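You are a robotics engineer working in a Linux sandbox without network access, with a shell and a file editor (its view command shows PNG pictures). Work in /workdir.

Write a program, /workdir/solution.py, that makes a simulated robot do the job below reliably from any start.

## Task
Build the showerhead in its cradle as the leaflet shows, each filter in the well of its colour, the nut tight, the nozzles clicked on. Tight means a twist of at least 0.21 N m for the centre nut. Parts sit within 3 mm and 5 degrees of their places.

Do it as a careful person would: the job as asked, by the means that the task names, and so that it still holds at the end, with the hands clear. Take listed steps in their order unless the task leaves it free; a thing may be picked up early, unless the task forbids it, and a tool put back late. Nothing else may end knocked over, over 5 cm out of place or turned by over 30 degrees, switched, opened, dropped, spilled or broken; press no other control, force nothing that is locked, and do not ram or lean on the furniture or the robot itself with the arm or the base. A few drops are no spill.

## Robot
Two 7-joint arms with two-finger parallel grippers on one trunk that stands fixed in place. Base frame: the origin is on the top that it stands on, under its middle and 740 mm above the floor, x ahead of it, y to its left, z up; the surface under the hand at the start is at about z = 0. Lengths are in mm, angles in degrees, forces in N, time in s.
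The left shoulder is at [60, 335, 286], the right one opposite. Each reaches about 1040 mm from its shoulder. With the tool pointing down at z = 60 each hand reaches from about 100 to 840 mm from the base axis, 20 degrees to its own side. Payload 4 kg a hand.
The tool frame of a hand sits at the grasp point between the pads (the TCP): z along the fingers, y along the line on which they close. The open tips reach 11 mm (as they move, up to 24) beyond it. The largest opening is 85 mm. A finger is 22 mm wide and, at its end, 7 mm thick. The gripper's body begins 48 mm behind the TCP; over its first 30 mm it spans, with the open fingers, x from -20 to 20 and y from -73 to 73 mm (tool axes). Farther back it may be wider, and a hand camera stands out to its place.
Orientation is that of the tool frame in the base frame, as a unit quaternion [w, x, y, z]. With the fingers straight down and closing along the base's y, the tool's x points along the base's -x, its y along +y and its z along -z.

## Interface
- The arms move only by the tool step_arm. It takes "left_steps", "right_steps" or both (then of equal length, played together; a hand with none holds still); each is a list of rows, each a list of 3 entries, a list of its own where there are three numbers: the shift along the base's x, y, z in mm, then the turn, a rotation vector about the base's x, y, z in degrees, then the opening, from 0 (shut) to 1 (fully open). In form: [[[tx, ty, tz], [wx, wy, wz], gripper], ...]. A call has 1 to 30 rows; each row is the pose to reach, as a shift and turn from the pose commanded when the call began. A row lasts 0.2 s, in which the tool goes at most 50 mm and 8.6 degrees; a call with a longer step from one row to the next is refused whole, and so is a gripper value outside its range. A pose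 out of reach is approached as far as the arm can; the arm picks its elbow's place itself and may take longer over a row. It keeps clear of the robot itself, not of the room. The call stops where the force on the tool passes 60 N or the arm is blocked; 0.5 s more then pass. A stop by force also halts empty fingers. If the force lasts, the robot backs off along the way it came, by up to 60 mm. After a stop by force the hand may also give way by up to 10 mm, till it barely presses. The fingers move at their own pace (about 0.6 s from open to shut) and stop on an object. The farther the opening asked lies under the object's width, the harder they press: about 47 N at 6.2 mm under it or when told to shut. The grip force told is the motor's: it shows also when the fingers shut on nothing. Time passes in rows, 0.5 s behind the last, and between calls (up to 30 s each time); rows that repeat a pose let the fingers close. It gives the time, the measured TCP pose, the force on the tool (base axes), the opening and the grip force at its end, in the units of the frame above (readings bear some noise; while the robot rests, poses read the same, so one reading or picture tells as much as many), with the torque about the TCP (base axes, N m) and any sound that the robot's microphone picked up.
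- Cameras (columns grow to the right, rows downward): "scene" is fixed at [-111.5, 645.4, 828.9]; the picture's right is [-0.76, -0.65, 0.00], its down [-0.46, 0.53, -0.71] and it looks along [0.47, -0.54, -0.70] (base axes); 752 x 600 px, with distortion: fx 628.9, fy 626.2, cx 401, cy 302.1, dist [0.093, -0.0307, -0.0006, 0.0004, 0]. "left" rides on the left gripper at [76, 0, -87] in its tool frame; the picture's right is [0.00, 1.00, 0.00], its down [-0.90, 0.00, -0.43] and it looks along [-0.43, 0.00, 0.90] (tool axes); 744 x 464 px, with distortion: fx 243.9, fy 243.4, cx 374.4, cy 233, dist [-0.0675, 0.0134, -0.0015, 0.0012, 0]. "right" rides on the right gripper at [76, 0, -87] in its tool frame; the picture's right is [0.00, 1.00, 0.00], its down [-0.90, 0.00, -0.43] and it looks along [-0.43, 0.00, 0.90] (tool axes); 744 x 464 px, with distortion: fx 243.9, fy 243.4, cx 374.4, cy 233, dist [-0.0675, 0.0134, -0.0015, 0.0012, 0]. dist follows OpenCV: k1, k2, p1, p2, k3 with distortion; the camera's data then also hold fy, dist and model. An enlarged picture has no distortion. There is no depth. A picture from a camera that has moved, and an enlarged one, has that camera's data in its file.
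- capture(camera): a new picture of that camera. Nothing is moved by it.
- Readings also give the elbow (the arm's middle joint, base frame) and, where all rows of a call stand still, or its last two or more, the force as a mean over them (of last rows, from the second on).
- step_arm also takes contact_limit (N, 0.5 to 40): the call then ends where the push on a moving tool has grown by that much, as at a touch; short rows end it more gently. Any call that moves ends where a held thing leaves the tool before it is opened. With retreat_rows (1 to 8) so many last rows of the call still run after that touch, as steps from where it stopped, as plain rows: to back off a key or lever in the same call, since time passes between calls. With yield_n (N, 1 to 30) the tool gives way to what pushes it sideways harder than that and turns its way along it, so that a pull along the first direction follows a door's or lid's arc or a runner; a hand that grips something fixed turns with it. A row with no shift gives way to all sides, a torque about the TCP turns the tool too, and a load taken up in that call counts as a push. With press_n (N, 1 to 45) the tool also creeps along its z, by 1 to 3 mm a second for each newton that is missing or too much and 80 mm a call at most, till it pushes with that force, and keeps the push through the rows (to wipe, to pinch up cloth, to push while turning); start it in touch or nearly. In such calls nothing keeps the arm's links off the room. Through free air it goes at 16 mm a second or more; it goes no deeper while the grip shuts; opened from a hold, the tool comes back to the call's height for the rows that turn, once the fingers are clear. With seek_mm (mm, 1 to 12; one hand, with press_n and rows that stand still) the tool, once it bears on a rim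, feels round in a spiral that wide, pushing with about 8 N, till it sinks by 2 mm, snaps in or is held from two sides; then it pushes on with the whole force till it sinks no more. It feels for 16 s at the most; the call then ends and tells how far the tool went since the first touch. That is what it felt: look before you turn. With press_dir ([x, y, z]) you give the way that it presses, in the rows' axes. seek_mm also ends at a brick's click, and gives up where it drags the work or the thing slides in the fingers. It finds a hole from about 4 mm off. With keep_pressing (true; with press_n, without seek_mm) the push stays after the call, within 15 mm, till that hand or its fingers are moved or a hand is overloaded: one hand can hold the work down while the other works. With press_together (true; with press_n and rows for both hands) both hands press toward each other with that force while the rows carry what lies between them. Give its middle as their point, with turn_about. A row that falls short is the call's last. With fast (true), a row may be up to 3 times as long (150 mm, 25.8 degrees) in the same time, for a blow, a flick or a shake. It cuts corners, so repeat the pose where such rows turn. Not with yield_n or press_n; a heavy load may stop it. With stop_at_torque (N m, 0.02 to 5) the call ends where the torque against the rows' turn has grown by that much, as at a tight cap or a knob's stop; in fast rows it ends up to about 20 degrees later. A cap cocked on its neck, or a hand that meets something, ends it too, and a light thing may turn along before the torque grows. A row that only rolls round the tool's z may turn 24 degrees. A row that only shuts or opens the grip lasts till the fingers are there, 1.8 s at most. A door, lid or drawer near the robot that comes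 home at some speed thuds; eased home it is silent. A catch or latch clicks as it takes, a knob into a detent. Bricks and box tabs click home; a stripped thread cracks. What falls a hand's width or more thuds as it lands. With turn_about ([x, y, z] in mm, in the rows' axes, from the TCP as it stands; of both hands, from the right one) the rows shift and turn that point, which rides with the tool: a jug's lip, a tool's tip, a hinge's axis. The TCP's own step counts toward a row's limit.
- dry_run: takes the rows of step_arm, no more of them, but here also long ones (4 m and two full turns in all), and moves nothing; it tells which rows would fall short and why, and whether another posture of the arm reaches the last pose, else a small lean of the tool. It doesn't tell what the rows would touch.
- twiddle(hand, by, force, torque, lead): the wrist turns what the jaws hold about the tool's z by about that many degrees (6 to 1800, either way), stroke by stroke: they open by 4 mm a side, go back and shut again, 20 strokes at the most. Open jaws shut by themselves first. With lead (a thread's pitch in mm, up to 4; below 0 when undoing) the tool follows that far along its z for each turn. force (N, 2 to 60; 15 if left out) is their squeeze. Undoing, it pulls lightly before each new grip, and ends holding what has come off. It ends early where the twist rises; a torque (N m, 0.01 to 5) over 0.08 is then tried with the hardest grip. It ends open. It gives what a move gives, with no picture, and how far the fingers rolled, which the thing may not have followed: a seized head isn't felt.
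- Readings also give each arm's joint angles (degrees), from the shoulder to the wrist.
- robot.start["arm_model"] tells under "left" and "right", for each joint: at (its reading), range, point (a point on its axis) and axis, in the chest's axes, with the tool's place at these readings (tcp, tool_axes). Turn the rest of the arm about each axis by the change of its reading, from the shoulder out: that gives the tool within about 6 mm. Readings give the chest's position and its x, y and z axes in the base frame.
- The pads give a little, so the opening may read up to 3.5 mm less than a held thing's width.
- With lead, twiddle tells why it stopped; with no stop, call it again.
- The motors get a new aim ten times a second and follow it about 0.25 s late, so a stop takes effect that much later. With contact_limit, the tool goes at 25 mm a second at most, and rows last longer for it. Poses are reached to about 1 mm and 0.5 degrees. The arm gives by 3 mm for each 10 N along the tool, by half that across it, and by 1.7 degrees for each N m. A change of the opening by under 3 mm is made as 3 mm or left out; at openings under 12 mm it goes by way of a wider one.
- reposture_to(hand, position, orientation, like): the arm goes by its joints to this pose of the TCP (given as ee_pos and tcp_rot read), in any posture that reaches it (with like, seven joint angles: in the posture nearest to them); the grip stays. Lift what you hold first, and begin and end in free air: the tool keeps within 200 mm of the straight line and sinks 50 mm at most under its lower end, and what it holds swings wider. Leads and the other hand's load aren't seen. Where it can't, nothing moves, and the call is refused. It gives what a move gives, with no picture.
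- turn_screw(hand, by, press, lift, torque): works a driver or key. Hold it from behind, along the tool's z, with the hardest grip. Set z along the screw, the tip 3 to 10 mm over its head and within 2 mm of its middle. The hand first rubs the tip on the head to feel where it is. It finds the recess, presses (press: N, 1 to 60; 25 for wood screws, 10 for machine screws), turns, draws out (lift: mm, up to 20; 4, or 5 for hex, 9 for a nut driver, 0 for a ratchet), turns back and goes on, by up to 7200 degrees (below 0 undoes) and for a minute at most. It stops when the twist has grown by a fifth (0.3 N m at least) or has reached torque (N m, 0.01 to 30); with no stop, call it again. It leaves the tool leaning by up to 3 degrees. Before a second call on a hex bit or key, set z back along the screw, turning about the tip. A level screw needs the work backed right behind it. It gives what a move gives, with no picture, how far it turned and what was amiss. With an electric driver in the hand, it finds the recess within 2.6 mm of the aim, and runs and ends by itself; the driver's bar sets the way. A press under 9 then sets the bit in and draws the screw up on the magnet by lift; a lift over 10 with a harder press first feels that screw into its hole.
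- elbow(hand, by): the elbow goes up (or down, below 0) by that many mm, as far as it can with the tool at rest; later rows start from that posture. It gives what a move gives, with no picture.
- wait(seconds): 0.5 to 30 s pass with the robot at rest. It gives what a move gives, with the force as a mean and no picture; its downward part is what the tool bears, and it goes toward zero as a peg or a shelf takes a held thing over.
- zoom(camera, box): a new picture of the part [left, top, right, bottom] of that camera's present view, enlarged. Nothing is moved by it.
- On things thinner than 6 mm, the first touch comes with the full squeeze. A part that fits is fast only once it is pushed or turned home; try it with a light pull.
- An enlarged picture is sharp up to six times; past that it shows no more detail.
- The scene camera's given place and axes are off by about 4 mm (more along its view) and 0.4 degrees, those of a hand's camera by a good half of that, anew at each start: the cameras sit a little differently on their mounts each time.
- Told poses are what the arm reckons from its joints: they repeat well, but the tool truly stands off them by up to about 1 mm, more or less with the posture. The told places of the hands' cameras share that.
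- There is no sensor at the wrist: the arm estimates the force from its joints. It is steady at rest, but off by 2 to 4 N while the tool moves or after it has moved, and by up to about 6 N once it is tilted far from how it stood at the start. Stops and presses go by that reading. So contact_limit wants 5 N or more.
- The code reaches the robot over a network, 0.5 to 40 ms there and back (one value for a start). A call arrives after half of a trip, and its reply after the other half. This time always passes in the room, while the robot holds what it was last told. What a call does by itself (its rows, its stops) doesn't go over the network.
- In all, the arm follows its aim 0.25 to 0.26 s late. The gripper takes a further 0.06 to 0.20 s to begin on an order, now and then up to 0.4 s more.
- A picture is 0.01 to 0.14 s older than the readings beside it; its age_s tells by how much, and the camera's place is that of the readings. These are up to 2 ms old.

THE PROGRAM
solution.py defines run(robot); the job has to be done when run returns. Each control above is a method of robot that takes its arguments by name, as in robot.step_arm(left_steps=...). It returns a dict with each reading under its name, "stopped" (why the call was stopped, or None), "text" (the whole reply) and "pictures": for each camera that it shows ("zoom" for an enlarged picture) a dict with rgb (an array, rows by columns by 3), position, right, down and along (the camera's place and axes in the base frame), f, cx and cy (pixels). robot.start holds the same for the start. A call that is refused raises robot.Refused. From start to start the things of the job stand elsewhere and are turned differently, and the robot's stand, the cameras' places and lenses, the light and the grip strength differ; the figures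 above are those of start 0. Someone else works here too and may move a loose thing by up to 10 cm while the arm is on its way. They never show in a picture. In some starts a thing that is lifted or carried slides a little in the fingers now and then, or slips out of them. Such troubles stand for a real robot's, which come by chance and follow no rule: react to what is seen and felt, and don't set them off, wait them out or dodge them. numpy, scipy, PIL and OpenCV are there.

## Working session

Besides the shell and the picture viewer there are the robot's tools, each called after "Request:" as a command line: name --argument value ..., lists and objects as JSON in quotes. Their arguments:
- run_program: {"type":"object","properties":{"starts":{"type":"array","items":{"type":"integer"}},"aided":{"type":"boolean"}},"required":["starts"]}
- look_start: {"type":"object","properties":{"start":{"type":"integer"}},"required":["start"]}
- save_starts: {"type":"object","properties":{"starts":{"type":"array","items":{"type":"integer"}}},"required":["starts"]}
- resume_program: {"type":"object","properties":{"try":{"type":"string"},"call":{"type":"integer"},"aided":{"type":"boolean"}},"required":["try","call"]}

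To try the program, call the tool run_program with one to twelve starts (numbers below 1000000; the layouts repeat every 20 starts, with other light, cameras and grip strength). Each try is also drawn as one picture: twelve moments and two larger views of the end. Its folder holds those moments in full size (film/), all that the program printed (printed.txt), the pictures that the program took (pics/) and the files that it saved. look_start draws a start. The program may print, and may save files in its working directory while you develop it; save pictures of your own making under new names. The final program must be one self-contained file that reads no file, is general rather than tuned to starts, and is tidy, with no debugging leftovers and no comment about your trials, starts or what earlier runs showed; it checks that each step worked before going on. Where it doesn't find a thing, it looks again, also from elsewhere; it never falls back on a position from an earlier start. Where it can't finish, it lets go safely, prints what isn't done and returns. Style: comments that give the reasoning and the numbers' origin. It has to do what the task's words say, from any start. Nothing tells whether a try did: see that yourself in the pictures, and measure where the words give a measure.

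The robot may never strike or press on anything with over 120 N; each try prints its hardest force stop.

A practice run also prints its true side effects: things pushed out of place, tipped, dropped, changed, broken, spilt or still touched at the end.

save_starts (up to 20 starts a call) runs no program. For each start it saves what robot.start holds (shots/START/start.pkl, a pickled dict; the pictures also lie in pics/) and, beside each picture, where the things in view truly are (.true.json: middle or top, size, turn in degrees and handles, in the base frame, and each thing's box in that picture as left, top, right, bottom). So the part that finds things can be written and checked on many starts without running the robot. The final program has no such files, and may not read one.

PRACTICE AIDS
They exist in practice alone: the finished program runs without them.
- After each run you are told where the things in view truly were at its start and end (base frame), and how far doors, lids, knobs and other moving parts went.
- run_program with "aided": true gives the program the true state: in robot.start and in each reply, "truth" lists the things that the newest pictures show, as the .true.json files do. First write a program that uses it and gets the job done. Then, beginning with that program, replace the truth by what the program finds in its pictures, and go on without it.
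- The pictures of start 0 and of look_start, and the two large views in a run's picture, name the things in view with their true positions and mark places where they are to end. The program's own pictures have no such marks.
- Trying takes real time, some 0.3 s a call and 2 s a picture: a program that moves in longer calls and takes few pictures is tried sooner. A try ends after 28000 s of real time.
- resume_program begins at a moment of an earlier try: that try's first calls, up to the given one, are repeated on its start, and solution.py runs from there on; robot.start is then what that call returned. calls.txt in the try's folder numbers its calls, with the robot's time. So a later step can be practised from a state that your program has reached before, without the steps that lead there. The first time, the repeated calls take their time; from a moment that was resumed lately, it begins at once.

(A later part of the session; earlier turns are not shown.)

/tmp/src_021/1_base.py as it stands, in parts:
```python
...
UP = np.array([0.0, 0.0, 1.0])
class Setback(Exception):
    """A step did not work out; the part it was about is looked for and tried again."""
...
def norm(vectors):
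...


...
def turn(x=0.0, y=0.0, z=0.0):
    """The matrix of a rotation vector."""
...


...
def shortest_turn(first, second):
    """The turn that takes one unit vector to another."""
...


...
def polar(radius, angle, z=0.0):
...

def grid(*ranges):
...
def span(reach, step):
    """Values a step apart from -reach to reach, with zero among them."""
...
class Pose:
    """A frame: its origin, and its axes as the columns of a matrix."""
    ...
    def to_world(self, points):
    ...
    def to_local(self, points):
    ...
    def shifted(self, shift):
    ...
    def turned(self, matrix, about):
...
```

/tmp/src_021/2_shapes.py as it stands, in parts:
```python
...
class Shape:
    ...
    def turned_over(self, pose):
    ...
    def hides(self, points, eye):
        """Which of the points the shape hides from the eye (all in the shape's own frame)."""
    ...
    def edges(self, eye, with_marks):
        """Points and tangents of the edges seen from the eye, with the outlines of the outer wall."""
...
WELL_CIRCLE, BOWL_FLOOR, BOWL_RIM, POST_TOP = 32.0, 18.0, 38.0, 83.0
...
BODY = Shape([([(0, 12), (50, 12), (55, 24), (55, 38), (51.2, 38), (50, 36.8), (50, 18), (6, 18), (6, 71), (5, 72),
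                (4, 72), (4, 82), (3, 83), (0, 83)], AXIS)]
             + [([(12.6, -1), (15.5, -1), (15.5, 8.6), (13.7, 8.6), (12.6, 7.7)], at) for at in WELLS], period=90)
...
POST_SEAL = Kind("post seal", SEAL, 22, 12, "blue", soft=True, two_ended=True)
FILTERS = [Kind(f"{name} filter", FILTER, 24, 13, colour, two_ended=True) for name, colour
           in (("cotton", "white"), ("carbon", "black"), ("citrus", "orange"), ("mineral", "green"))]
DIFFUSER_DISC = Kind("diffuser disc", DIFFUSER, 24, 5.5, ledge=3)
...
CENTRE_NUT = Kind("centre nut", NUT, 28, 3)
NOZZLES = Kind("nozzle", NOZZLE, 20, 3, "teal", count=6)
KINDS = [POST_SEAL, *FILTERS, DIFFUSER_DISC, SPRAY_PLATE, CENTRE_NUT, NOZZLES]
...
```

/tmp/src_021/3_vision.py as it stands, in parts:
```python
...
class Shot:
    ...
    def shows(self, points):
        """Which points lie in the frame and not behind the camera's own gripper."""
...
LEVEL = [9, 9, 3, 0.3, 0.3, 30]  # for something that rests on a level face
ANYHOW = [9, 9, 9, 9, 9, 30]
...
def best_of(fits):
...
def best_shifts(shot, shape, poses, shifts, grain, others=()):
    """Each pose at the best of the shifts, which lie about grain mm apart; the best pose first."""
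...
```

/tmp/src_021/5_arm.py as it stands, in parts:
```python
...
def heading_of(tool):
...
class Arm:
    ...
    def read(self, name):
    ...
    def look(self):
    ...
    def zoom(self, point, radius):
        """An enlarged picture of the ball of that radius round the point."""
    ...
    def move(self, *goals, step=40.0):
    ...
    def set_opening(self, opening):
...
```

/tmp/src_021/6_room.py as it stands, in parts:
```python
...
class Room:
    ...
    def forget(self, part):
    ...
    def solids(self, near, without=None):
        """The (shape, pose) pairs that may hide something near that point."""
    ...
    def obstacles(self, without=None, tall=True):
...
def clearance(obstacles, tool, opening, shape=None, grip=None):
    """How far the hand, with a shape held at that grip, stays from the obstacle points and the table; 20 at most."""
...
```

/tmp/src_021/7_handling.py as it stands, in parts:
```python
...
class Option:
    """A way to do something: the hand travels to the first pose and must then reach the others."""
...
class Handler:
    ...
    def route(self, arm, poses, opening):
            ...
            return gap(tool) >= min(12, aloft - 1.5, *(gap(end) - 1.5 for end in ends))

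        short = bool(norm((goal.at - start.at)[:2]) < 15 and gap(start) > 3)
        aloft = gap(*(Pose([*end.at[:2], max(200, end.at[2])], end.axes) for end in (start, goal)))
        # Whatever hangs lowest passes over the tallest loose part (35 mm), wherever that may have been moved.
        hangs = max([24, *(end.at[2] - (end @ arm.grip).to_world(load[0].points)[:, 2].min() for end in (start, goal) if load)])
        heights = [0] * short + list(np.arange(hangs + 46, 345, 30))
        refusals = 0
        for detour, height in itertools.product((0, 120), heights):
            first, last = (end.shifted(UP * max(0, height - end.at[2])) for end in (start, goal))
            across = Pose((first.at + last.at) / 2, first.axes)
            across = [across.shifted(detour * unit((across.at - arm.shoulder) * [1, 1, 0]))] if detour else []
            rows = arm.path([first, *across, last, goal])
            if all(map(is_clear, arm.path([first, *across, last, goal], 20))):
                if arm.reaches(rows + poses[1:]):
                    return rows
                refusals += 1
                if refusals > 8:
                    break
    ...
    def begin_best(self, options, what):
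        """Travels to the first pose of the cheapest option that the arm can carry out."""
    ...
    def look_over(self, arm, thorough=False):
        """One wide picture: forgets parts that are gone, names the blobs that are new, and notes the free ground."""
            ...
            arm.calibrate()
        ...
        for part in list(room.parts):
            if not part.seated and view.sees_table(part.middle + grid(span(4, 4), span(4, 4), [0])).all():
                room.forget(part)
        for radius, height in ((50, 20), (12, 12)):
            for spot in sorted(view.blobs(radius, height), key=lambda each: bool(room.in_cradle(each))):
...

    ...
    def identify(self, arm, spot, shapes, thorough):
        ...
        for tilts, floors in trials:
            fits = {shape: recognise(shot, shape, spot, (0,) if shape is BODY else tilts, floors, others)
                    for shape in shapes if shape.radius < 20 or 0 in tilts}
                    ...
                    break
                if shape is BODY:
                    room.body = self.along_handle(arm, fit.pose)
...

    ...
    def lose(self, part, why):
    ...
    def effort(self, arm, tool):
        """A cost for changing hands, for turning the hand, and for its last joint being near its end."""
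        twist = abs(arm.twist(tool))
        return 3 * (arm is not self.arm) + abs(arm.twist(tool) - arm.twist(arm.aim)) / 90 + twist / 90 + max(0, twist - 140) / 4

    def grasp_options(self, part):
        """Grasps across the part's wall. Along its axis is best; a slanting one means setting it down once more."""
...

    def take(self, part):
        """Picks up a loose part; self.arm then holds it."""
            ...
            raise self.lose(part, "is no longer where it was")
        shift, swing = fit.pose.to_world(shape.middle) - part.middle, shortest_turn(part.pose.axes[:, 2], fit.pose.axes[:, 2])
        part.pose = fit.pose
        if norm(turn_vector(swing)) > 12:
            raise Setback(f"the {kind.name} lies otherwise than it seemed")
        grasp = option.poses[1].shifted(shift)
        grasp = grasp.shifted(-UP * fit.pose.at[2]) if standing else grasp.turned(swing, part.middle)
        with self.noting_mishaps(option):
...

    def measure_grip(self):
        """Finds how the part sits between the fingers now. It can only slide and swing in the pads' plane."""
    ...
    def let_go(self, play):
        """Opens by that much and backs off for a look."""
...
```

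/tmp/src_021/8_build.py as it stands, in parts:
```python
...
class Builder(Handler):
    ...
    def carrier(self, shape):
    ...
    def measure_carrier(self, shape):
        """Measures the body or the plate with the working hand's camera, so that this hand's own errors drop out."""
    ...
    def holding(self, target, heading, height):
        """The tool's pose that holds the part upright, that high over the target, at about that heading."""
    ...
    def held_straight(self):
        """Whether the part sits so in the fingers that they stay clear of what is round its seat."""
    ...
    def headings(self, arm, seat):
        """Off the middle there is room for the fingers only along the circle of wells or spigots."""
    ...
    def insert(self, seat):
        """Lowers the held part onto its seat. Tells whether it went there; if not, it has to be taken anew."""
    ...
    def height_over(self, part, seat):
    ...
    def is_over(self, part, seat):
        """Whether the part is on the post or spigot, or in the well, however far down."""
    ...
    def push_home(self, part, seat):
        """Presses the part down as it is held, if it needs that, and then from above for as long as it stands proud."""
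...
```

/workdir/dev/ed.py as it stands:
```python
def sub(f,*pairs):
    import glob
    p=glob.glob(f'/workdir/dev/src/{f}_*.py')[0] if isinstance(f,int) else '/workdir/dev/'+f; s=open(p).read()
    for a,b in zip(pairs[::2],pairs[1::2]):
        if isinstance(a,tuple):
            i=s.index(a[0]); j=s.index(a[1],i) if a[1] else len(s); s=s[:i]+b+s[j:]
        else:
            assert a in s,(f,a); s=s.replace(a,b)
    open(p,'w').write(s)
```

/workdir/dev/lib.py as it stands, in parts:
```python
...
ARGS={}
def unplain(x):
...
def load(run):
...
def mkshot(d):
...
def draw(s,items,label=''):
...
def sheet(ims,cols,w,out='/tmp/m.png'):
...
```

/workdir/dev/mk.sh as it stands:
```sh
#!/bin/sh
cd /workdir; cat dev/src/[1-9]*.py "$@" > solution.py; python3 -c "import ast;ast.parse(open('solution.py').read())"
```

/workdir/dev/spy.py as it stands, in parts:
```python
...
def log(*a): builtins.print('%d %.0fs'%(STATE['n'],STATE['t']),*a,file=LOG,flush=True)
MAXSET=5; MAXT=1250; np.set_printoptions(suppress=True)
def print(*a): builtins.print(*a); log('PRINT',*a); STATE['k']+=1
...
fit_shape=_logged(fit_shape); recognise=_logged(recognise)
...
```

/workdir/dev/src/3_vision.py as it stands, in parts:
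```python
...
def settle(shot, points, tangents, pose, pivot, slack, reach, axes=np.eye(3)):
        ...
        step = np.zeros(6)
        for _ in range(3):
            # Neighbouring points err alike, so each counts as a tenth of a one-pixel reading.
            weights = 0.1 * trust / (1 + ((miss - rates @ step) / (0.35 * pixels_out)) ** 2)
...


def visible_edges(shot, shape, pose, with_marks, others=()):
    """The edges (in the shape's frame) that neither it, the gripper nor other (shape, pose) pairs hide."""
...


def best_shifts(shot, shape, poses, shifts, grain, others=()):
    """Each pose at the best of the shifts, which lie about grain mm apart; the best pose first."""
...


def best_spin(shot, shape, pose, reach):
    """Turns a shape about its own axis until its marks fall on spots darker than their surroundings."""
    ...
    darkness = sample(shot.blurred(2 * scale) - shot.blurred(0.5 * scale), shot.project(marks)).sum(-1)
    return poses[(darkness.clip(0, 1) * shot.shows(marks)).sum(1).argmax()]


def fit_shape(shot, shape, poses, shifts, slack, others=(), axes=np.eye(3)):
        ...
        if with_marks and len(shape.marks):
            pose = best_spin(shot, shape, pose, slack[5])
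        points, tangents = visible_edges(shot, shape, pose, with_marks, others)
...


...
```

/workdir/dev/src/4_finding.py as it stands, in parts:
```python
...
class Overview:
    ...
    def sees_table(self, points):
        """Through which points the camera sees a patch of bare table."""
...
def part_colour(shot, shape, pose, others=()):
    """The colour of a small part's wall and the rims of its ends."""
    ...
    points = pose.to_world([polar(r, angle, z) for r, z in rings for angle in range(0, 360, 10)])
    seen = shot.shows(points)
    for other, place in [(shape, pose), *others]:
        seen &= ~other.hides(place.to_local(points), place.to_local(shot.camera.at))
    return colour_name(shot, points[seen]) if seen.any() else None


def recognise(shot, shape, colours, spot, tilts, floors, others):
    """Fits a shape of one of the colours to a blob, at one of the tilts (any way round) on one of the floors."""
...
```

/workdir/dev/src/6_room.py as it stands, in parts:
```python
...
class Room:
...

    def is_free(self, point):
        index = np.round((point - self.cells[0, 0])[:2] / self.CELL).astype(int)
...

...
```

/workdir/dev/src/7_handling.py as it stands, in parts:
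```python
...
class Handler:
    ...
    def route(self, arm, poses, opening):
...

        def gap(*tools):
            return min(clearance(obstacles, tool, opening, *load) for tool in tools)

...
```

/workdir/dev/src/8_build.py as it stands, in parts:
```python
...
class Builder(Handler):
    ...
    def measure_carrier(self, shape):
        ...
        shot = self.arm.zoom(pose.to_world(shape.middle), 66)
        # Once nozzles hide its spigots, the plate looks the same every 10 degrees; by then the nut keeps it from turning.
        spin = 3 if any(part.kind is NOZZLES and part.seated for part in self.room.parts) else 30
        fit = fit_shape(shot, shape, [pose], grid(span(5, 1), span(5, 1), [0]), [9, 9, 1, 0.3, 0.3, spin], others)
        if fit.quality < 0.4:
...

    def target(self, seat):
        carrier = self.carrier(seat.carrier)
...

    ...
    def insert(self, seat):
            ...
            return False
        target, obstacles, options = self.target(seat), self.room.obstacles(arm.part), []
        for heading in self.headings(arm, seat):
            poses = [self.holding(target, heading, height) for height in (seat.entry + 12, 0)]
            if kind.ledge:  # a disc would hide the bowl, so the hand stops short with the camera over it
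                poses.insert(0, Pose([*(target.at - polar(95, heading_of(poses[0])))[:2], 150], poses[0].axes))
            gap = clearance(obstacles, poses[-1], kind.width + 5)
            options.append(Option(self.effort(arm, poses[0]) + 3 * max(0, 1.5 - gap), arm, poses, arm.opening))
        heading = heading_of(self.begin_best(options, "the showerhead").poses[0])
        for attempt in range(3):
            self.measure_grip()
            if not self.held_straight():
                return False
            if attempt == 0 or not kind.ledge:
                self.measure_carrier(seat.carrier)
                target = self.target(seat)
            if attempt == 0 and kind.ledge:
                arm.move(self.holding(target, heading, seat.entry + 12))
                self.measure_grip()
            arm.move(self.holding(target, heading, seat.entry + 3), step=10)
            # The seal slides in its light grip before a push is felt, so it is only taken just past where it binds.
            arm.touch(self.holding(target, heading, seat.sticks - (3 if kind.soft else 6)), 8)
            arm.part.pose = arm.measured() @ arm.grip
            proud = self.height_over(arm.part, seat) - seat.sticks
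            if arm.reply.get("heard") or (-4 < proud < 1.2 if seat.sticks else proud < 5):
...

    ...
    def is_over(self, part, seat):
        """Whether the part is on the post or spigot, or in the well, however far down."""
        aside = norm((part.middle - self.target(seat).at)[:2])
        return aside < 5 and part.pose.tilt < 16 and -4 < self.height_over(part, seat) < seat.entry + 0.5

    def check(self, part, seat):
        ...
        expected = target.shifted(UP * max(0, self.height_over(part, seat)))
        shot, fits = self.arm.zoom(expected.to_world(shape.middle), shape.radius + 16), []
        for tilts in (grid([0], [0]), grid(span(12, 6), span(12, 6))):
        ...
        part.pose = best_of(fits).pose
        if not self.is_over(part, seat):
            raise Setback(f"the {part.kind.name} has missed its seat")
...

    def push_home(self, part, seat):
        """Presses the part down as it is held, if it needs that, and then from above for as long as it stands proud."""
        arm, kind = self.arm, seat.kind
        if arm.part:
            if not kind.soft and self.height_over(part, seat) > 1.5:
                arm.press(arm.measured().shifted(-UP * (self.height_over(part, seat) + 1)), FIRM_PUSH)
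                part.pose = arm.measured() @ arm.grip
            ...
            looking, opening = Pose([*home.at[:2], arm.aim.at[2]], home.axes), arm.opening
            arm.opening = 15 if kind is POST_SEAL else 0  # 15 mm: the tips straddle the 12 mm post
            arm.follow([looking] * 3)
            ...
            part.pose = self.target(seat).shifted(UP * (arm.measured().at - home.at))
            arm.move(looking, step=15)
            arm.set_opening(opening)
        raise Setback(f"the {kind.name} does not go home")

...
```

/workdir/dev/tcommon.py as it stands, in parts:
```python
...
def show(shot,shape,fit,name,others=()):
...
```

```bash
cd /workdir; cat > /tmp/e.py <<'E'
exec(open('/workdir/dev/ed.py').read())
sub(3,
('def visible_edges(','def best_shifts('),'''def in_sight(shot, points, others):
    """Which points the picture shows: neither the gripper nor one of the other (shape, pose) pairs hides them."""
    seen = shot.shows(points)
    for other, place in others:
        seen[seen] = ~other.hides(place.to_local(points[seen]), place.to_local(shot.camera.at))
    return seen


def visible_edges(shot, shape, pose, with_marks, others=()):
    """Points and tangents, in the shape's frame, of the edges that the picture should show."""
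    points, tangents = shape.edges(pose.to_local(shot.camera.at), with_marks)
    seen = in_sight(shot, pose.to_world(points), others)
    return points[seen], tangents[seen]


''',
'def best_spin(shot, shape, pose, reach):','def best_spin(shot, shape, pose, reach, others):',
'darkness.clip(0, 1) * shot.shows(marks)','darkness.clip(0, 1) * in_sight(shot, marks, others)',
'best_spin(shot, shape, pose, slack[5])','best_spin(shot, shape, pose, slack[5], others)')
sub(4,
'''    seen = shot.shows(points)
    for other, place in [(shape, pose), *others]:
        seen &= ~other.hides(place.to_local(points), place.to_local(shot.camera.at))
''','''    seen = in_sight(shot, points, [(shape, pose), *others])
''')
sub(7,
'''        for detour, height in itertools.product((0, 120), heights):
            first, last = (end.shifted(UP * max(0, height - end.at[2])) for end in (start, goal))
''','''        for detour, height in itertools.product((0, 120), heights):
            first, last = (end.shifted(UP * max(0, height - end.at[2])) for end in (start, goal))
''',
'''            if not part.seated and view.sees_table(part.middle + grid(span(4, 4), span(4, 4), [0])).all():
                room.forget(part)
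''','''            bare = view.sees_table(part.middle + grid(span(4, 4), span(4, 4), [0])).all()
            if bare and not part.seated and self.look_closely(arm, part) is None:  # chrome can pass for table
                room.forget(part)
''',
('''            fits = {shape: recognise(''','''                if shape is BODY:'''),
'''            fits = {shape: recognise(shot, shape, {kind.colour for kind in KINDS if kind.shape is shape} - {None},
                                     spot, (0,) if shape is BODY else tilts, floors, others)
                    for shape in shapes if shape.radius < 20 or 0 in tilts}
            for shape, fit in sorted(fits.items(), key=lambda entry: -entry[1].quality):
                # Few edges can meet the picture's by chance; of a large shape's many, some are always too faint.
                if fit.quality < (0.67 if shape.radius < 20 else 0.55):
                    continue
''',
'''        """A cost for changing hands, for turning the hand, and for its last joint being near its end."""
        twist = abs(arm.twist(tool))
        return 3 * (arm is not self.arm) + abs(arm.twist(tool) - arm.twist(arm.aim)) / 90 + twist / 90 + max(0, twist - 140) / 4
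''','''        """A cost for changing hands, turning the hand, a last joint near its end, and crowding the other arm."""
        twist = abs(arm.twist(tool))
        across = -np.sign(arm.shoulder[1]) * tool.at[1] - 0.6 * tool.at[0]
        return (3 * (arm is not self.arm) + (abs(arm.twist(tool) - arm.twist(arm.aim)) + twist) / 90
                + max(0, twist - 140) / 4 + max(0, across) / 25)
''',
('''    def take(self, part):''','''        shift, swing = fit.pose'''),'''    def look_closely(self, arm, part):
        """A loose part's exact pose, or None if it is not about where it was last seen."""
        kind, shape = part.kind, part.kind.shape
        shot, others = arm.zoom(part.middle, shape.radius + 16), self.room.solids(part.middle, part)
        standing = self.room.stands(part)
        shifts = grid(span(7, 1), span(7, 1), [0] if standing else span(4, 2))
        guesses = [part.pose] if kind.two_ended or kind.ledge else [part.pose, shape.turned_over(part.pose)]
        fit = best_of(fit_shape(shot, shape, [guess], shifts, LEVEL if standing else ANYHOW, others)
                      for guess in guesses)
        if fit.quality > 0.5 and kind.colour in (None, part_colour(shot, shape, fit.pose, others)):
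            return fit.pose
        return None

    def take(self, part):
        """Picks up a loose part; self.arm then holds it."""
        kind, standing = part.kind, self.room.stands(part)
        part.setbacks += 1
        try:
            option = self.begin_best(self.grasp_options(part), "it")
        except Setback as setback:  # perhaps it was misjudged from afar
            raise self.lose(part, f"was not reached ({setback})") from setback
        arm = option.arm
        pose = self.look_closely(arm, part)
        if pose is None:
            raise self.lose(part, "is no longer where it was")
''',
'''        shift, swing = fit.pose.to_world(shape.middle) - part.middle, shortest_turn(part.pose.axes[:, 2], fit.pose.axes[:, 2])
        part.pose = fit.pose
''','''        shift = pose.to_world(kind.shape.middle) - part.middle
        swing = shortest_turn(part.pose.axes[:, 2], pose.axes[:, 2])
        part.pose = pose
''',
'grasp.shifted(-UP * fit.pose.at[2])','grasp.shifted(-UP * pose.at[2])')
sub(6,
'''    def is_free(self, point):''','''    def stands(self, part):
        """Whether the part stands upright on the table."""
        return part.pose.tilt < 3 and part.pose.at[2] < 2.5

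    def is_free(self, point):''')
sub(8,
('''        fit = fit_shape(shot, shape, [pose], grid(span(5, 1), span(5, 1), [0]), [9, 9, 1''','''    def target('''),
'''        for reach in (4, 15):
            shifts = grid(span(reach, 1), span(reach, 1), [0])
            fit = fit_shape(shot, shape, [pose], shifts, [9, 9, 1, 0.3, 0.3, spin], others)
            if fit.quality > 0.52:
                pose.at, pose.axes = fit.pose.at, fit.pose.axes
                return
        raise Setback("the showerhead cannot be made out")

''',
('''        target, obstacles, options = self.target(seat)''','''            arm.move(self.holding(target, heading, seat.entry + 3)'''),
'''        target, obstacles, options = self.target(seat), self.room.obstacles(arm.part), []
        # Over its seat a disc hides the bowl and the fingers hide the plate, so the hand stops short to look.
        stand_off = 95 if kind.ledge else 60 if kind is NOZZLES else 0
        for heading in self.headings(arm, seat):
            poses = [self.holding(target, heading, height) for height in (seat.entry + 12, 0)]
            if stand_off:
                at = self.carrier(seat.carrier).at - polar(stand_off, heading_of(poses[0]))
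                poses.insert(0, Pose([*at[:2], 150], poses[0].axes))
            gap = clearance(obstacles, poses[-1], kind.width + 5)
            options.append(Option(self.effort(arm, poses[0]) + 3 * max(0, 1.5 - gap), arm, poses, arm.opening))
        heading = heading_of(self.begin_best(options, "the showerhead").poses[0])
        for attempt in range(3):
            self.measure_grip()
            if not self.held_straight():
                return False
            if attempt == 0 or not stand_off:
                self.measure_carrier(seat.carrier)
                target = self.target(seat)
            if attempt == 0 and stand_off:
                over_nut = POST_TOP + 17 - target.at[2]
                arm.move(*(self.holding(target, heading, height) for height in (over_nut, seat.entry + 12)))
                self.measure_grip()
''',
'''        aside = norm((part.middle - self.target(seat).at)[:2])
        return aside < 5 and part.pose.tilt < 16 and -4 < self.height_over(part, seat) < seat.entry + 0.5
''','''        aside, height = norm((part.middle - self.target(seat).at)[:2]), self.height_over(part, seat)
        # A nozzle can wedge with one edge on the plate, which is 17 degrees.
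        return aside < 5 and -4 < height < seat.entry + 0.5 and part.pose.tilt < (25 if height < seat.sticks else 16)
''',
('''        shot, fits = self.arm.zoom(expected''','''        if not self.is_over(part, seat):'''),
'''        middle, others = expected.to_world(shape.middle), self.room.solids(target.at, part)
        shot, shifts = self.arm.zoom(middle, shape.radius + 16), grid(span(2, 1), span(2, 1), span(5, 1))
        fits = []
        for tilt in [np.zeros(3)] + [polar(angle, way) for angle in (7, 14) for way in range(0, 360, 420 // angle)]:
            fits.append(fit_shape(shot, shape, [expected.turned(turn(*tilt), middle)], shifts, [1, 1, 3, 2, 2, 30], others))
            if fits[-1].quality > (0.6 if part.kind.ledge or part.kind is CENTRE_NUT else 0.78):
                break
        if best_of(fits).quality < 0.5:
            raise self.lose(part, "is not to be seen on its seat")
        part.pose = best_of(fits).pose
''',
('''    def push_home(''','''        for _ in range(3):
            if self.check'''),'''    def push_home(self, part, seat):
        """Lets go and presses from above while the part stands proud; pushed between the pads, it would cock."""
        arm, kind = self.arm, seat.kind
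        if arm.part:
            self.let_go(5 if kind in FILTERS else 8)
''',
'''            arm.opening = 15 if kind is POST_SEAL else 0  # 15 mm: the tips straddle the 12 mm post''',
'''            arm.opening = 0 if norm(seat.at[:2]) else 15  # in the middle, the tips straddle the 12 mm post''',
'''            arm.move(looking, step=15)
            arm.set_opening(opening)
''','''            arm.opening = opening
            arm.move(looking, step=12)
''')
E
python3 /tmp/e.py; dev/mk.sh dev/spy.py; grep -h "press [0-9]" runs/021*/log.txt | wc -l; for f in runs/021*/log.txt; do awk '/ fill /{k=$NF} /press [0-9]/{print k}' $f; done | sort | uniq -c; sed -n '/def route/,/return None/p' dev/src/7_handling.py | tail -18
```

```text
93
     79 nozzle
      2 plate
     12 seal
        short = bool(norm((goal.at - start.at)[:2]) < 15 and gap(start) > 3)
        aloft = gap(*(Pose([*end.at[:2], max(200, end.at[2])], end.axes) for end in (start, goal)))
        # Whatever hangs lowest passes over the tallest loose part (35 mm), wherever that may have been moved.
        hangs = max([24, *(end.at[2] - (end @ arm.grip).to_world(load[0].points)[:, 2].min() for end in (start, goal) if load)])
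        heights = [0] * short + list(np.arange(hangs + 46, 345, 30))
        refusals = 0
        for detour, height in itertools.product((0, 120), heights):
            first, last = (end.shifted(UP * max(0, height - end.at[2])) for end in (start, goal))
            across = Pose((first.at + last.at) / 2, first.axes)
            across = [across.shifted(detour * unit((across.at - arm.shoulder) * [1, 1, 0]))] if detour else []
            rows = arm.path([first, *across, last, goal])
            if all(map(is_clear, arm.path([first, *across, last, goal], 20))):
                if arm.reaches(rows + poses[1:]):
                    return rows
                refusals += 1
                if refusals > 8:
                    break
        return None
```

```bash
cd /workdir; for f in runs/021*/log.txt; do awk '/ fill /{k=$NF} k=="plate" && /touch 8|press|check/{a=a"\n"$0} k=="plate" && /press [0-9]/{p=1} END{if(p)print FILENAME a}' $f; done | cut -c1-170; cat > /tmp/e.py <<'E'
exec(open('/workdir/dev/ed.py').read())
sub(7,
('''        short = bool(norm((goal.at''','''            across = Pose((first.at'''),
'''        short = bool(norm((goal.at - start.at)[:2]) < 15 and gap(start) > 3)
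        aloft = gap(*(raised(end, 200) for end in (start, goal)))
        # Whatever hangs lowest passes over the tallest loose part (35 mm), wherever that may have been moved.
        hangs = [end.at[2] - (end @ arm.grip).to_world(load[0].points)[:, 2].min() for end in (start, goal) if load]
        levels = np.arange(max([24, *hangs]) + 46, 345, 30)
        heights = [(0, 0)] * short + [(levels[0], level) for level in levels[1:4] if load and start.at[2] < levels[0]]
        heights = sorted(heights + [(level, level) for level in levels], key=sum)
        refusals = 0
        for detour, (leaving, arriving) in itertools.product((0, 120), heights):
            first, last = raised(start, leaving), raised(goal, arriving)
''',
'''        def gap(*tools):
            return min(''','''        def raised(tool, height):
            return tool.shifted(UP * max(0, height - tool.at[2]))

        def gap(*tools):
            return min(''')
E
python3 /tmp/e.py; cat /tmp/bash_jobs.1000/fa668848c3b5/stderr
```

```text
runs/021_start220/log.txt
278 298s touch 8 stopped in row 18 (right hand): the force on the tool change [318.1, 0.2, 87.9] 26.0
289 310s   press 11 calls; off goal [0.5 0.4 0.8] peak [-1.9, -3.5, 49.3]
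292 312s  fit s0292 check PLATE [318.4   1.   38.1] tilt 0.4 yaw 23.7 q 0.63  (0.7s)
runs/021_start229/log.txt
194 250s touch 8 stopped in row 18 (right hand): the force on the tool change [269.5, 48.9, 88.2] 25.7
207 264s   press 13 calls; off goal [0.5 0.8 0.7] peak [-1.1, -2.8, 52.5]
210 267s  fit s0210 check PLATE [269.7  49.7  38.4] tilt 0.2 yaw 29.9 q 0.66  (0.7s)
```

```bash
cd /workdir; cat > /tmp/e.py <<'E'
exec(open('/workdir/dev/ed.py').read())
sub(8,
('''        # Once nozzles hide its spigots''','''        for reach in (4, 15):'''),
'''        # The diffuser hides all that tells the bowl's turn; with nozzles on, the plate looks alike every 10 degrees.
        cover, spin = (DIFFUSER_DISC, 0.1) if shape is BODY else (NOZZLES, 3)
        if not any(part.kind is cover and part.seated for part in self.room.parts):
            spin = 30
''')
E
python3 /tmp/e.py; cat > /tmp/st3.py <<'E'
exec(open('/workdir/dev/lib.py').read())
R=pickle.load(open('/tmp/R.pkl','rb'))
import collections
by=collections.defaultdict(list)
for r in R: by[r[0],r[1]].append(r)
print('time anytilt',np.mean([r[8] for r in R if r[3]>2]))
ims=[];C={}
for k,rs in by.items():
    o=max(rs,key=lambda r:r[4]); n=max(rs,key=lambda r:r[5])
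    if (o[4]>.67 or n[5]>.6) and (abs(o[4]-n[5])>.05 or n[9]>3) or (n[3]>2 and n[5]>.55):
        print(k[0][-3:],k[1],o[2][:3],o[3],'%.2f'%o[4],'->',n[2][:3],n[3],'%.2f'%n[5],end=' | ')
        if n[5]>.55:
            if k[0] not in C: C[k[0]]=load(k[0])[0]
            ims.append(draw(mkshot(C[k[0]][k[1]]),[(globals()[n[2]],Pose(n[6],n[7]))],'%s %s %s %.2f'%(k[0][-3:],k[1],n[2],n[5])))
sheet(ims[:20],5,340)
E
python3 /tmp/st3.py
```

```text
time anytilt 10.12080088757292
t21 s0083 SEA 11 0.76 -> SEA 11 0.25 | t21 s0088 SEA 11 0.81 -> SEA 11 0.82 | t21 s0111 SEA 11 0.63 -> SEA 11 0.59 | t21 s0117 SEA 11 0.85 -> SEA 11 0.84 | t21 s0158 SEA 11 0.60 -> SEA 11 0.60 | t24 s0652 NOZ 11 0.00 -> NOZ 11 0.86 | t24 s0655 NOZ 11 0.76 -> NOZ 11 0.31 | t24 s0660 NOZ 11 0.00 -> NOZ 11 0.88 | t24 s0667 NOZ 11 0.83 -> NOZ 11 0.52 | t24 s0678 NOZ 11 0.73 -> NOZ 11 0.00 | 220 s0551 NOZ 11 0.00 -> NOZ 11 0.96 | 220 s0553 NOZ 11 0.72 -> NOZ 11 0.50 | 220 s0555 NOZ 11 0.68 -> NOZ 11 0.19 | 220 s0556 NOZ 11 0.00 -> NOZ 11 0.86 | 220 s0560 NOZ 11 0.00 -> NOZ 11 0.92 | 220 s0567 NOZ 11 0.00 -> NOZ 11 0.92 | 220 s0569 NOZ 11 0.66 -> NOZ 11 0.69 | 220 s0588 NOZ 1 0.67 -> NOZ 11 0.36 | 220 s0590 NOZ 11 0.74 -> NOZ 11 0.00 | 220 s0601 NOZ 11 0.69 -> NOZ 11 0.90 | 220 s0603 NOZ 11 0.72 -> NOZ 11 0.00 | 224 s0165 FIL 11 0.65 -> FIL 11 0.65 | 224 s0173 FIL 11 0.60 -> FIL 11 0.62 | 224 s0174 FIL 11 0.47 -> FIL 11 0.61 | 227 s0288 NOZ 11 0.91 -> NOZ 11 0.91 | 227 s0290 NOZ 11 0.91 -> NOZ 11 0.91 | 227 s0299 NOZ 11 0.92 -> NOZ 11 0.92 | 227 s0301 NOZ 11 0.92 -> NOZ 11 0.92 | 227 s0310 NOZ 11 0.92 -> NOZ 11 0.92 | 229 s0344 NOZ 11 0.00 -> NOZ 11 0.94 | 229 s0351 NOZ 11 0.00 -> NOZ 11 0.84 | 229 s0367 NOZ 11 0.69 -> NOZ 11 0.34 | 229 s0369 NOZ 11 0.00 -> NOZ 11 0.89 | 229 s0377 NOZ 11 0.00 -> NOZ 11 0.92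 | 229 s0382 NOZ 1 0.90 -> NOZ 2 0.00 | 
```

View /tmp/m.png

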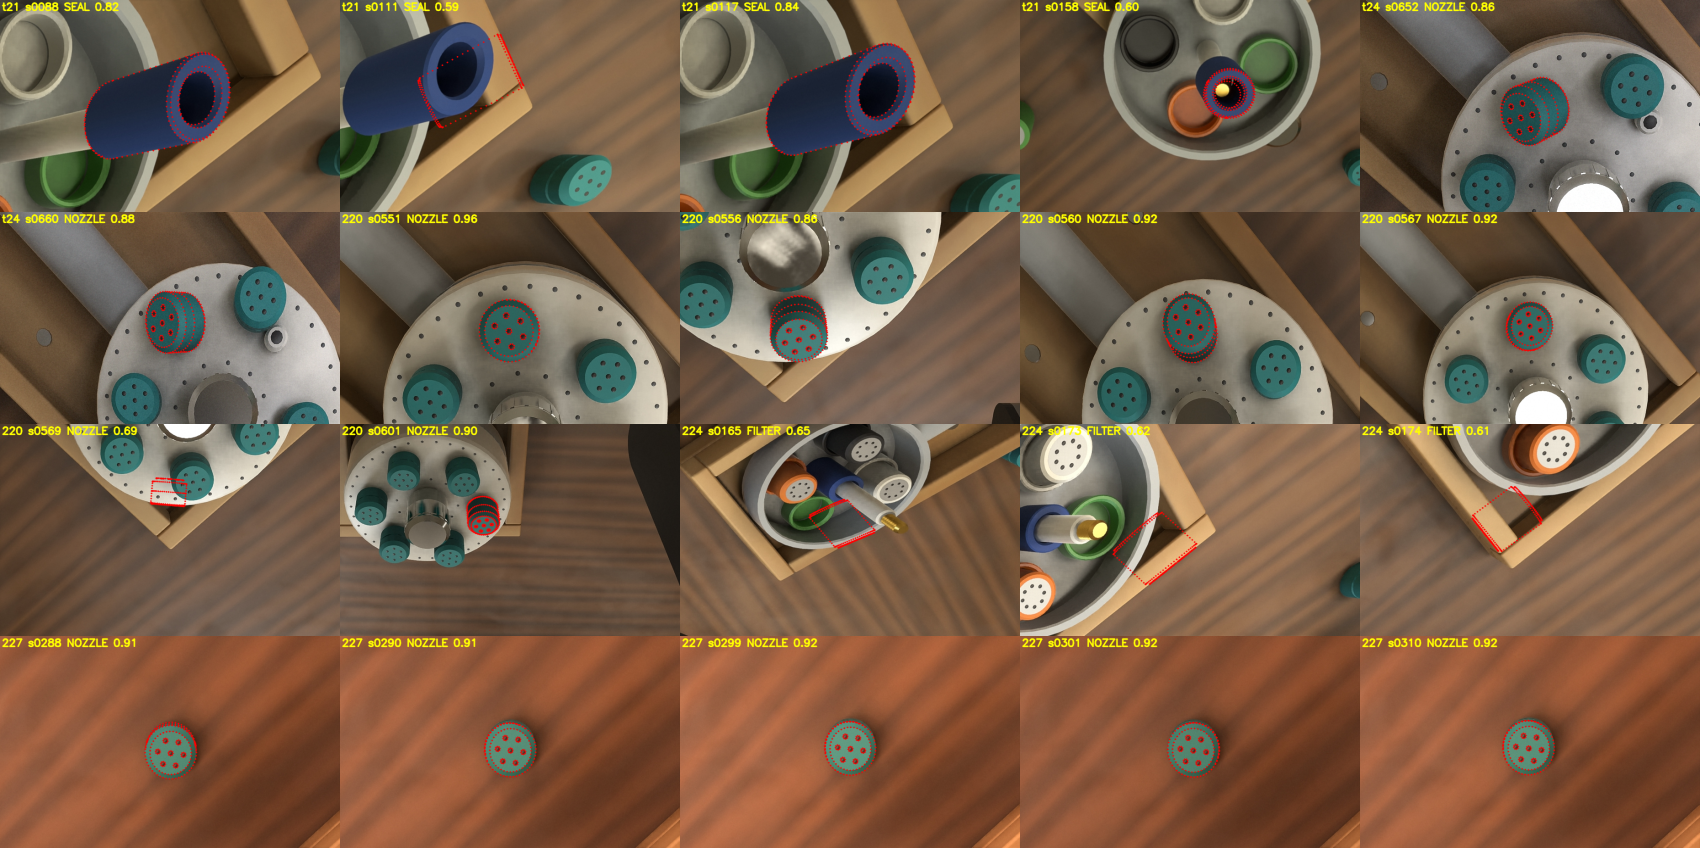

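```bash
cd /workdir; sed -i 's/0.67 if shape.radius < 20 else 0.55/0.7 if shape.radius < 20 else 0.55/' dev/src/7_handling.py; cat > /tmp/t.py <<'E'
exec(open('/workdir/dev/lib.py').read())
for run,ns in(('021_start220',[545]),('021_start229',[340]),('021_start223',[300,342,463,375]),('021_start224',[539])):
    shots,fits=load(run)
    for n in ns:
        i=[k for k,f in enumerate(fits) if f[0]=='s%04d'%n][0]; a=unplain(ARGS[run,i][1]); shot=mkshot(shots[fits[i][0]]); shape=a[0]; expected=a[1][0]; middle=expected.to_world(shape.middle); t=time.time(); out=[]
        for tilt in [np.zeros(3)] + [polar(angle, way) for angle in (7, 14) for way in range(0, 360, 420 // angle)]:
            f=fit_shape(shot, shape, [expected.turned(turn(*tilt), middle)], a[2], [1, 1, 3, 2, 2, 30], a[4]); out.append('%.2f/%.0f'%(f.quality,f.pose.tilt))
        print(n,*out,round(time.time()-t,1))
E
python3 /tmp/t.py; dev/mk.sh dev/spy.py; python3 -m pyflakes solution.py 2>&1 | head
```

```text
545 0.37/2 0.85/9 0.88/10 0.87/9 0.35/6 0.35/5 0.33/7 0.60/13 0.68/12 0.88/10 0.79/11 0.31/14 0.29/13 0.26/14 0.29/14 0.32/14 0.28/13 0.27/13 0.29/13 5.5
340 0.36/3 0.90/10 0.90/10 0.82/9 0.34/6 0.39/4 0.34/6 0.35/14 0.72/11 0.90/10 0.74/11 0.32/13 0.34/13 0.30/14 0.33/14 0.33/13 0.34/14 0.30/14 0.33/14 5.3
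300 0.73/6 0.31/6 0.90/8 0.90/8 0.89/8 0.32/7 0.32/5 0.28/13 0.28/14 0.61/11 0.69/10 0.90/8 0.70/10 0.55/11 0.27/13 0.28/14 0.30/14 0.31/15 0.30/14 5.0
342 0.29/0 0.25/6 0.29/6 0.32/7 0.68/12 0.48/8 0.32/6 0.25/14 0.27/14 0.25/14 0.29/13 0.68/15 0.83/15 0.86/15 0.86/15 0.43/13 0.30/13 0.25/14 0.26/15 5.1
463 0.33/1 0.34/7 0.58/9 0.33/6 0.35/6 0.29/6 0.32/6 0.31/14 0.85/16 0.90/16 0.87/16 0.43/14 0.30/12 0.26/14 0.30/14 0.27/14 0.28/14 0.29/13 0.32/13 5.6
375 0.85/5 0.28/8 0.29/8 0.54/3 0.87/5 0.87/5 0.78/5 0.28/14 0.32/13 0.35/13 0.33/13 0.32/13 0.29/13 0.44/12 0.55/12 0.39/11 0.30/14 0.29/15 0.27/14 5.7
539 0.29/1 0.30/6 0.55/8 0.30/7 0.31/6 0.27/6 0.29/7 0.32/14 0.90/16 0.90/16 0.89/16 0.31/14 0.28/13 0.26/14 0.24/14 0.26/15 0.26/14 0.26/13 0.30/13 5.5
python3.13: No module named pyflakes
```

```bash
cd /workdir; sed -i 's/^MAXSET=5; MAXT=1250/MAXSET=7; MAXT=1300/' dev/spy.py; dev/mk.sh dev/spy.py; cat > dev/undefined.py <<'E'
# crude check for names that are never defined, and for unused ones
import ast,builtins,glob,symtable,re
src=''.join(open(f).read() for f in sorted(glob.glob('/workdir/dev/src/[1-9]*.py')))
top=symtable.symtable(src,'s','exec'); G={s.get_name() for s in top.get_symbols() if s.is_assigned() or s.is_imported() or s.is_namespace()}
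def walk(t):
    kids=set()
    for c in t.get_children(): kids|=walk(c)
    for s in t.get_symbols():
        n=s.get_name()
        if s.is_global() and n not in G and not hasattr(builtins,n): print('undefined',t.get_name(),n)
        if t.get_type()=='function' and s.is_local() and not s.is_referenced() and n not in kids and n not in('_','self','.0'): print('unused',t.get_name(),n)
    return kids|{s.get_name() for s in t.get_symbols() if s.is_free()}
walk(top)
for n in G|set(re.findall(r'def (\w+)',src)):
    if len(re.findall(r'\b%s\b'%n,src))<2 and not n.startswith('__') and n!='run': print('unused global',n)
print('long',[i+1 for i,l in enumerate(src.split('\n')) if len(l)>120])
E
python3 dev/undefined.py
```

```text
unused distances outline
unused circle_of_marks radius
unused circle_of_marks z
unused circle_of_marks size
unused blobs inside
unused blobs outside
unused recognise middle
unused block step
unused column foot
unused column radius
unused column low
unused column high
unused loose kind
unused carve outline
unused solids near
unused solids without
unused obstacles without
unused identify tilts
unused identify floors
unused along_handle bowl
unused along_handle walls
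unused along_handle shot
unused grasp_options tips
unused grasp_options cost
unused measure_grip held
unused free_spots table
unused set_down heading
unused build wells
unused read_wells body
unused read_wells shot
unused read_wells rim
unused seat_options part
unused seat_options at
long [486, 689, 778, 862, 910, 912, 913, 985, 1036, 1079, 1113, 1123, 1192, 1302, 1315, 1435, 1474, 1538, 1545]
```

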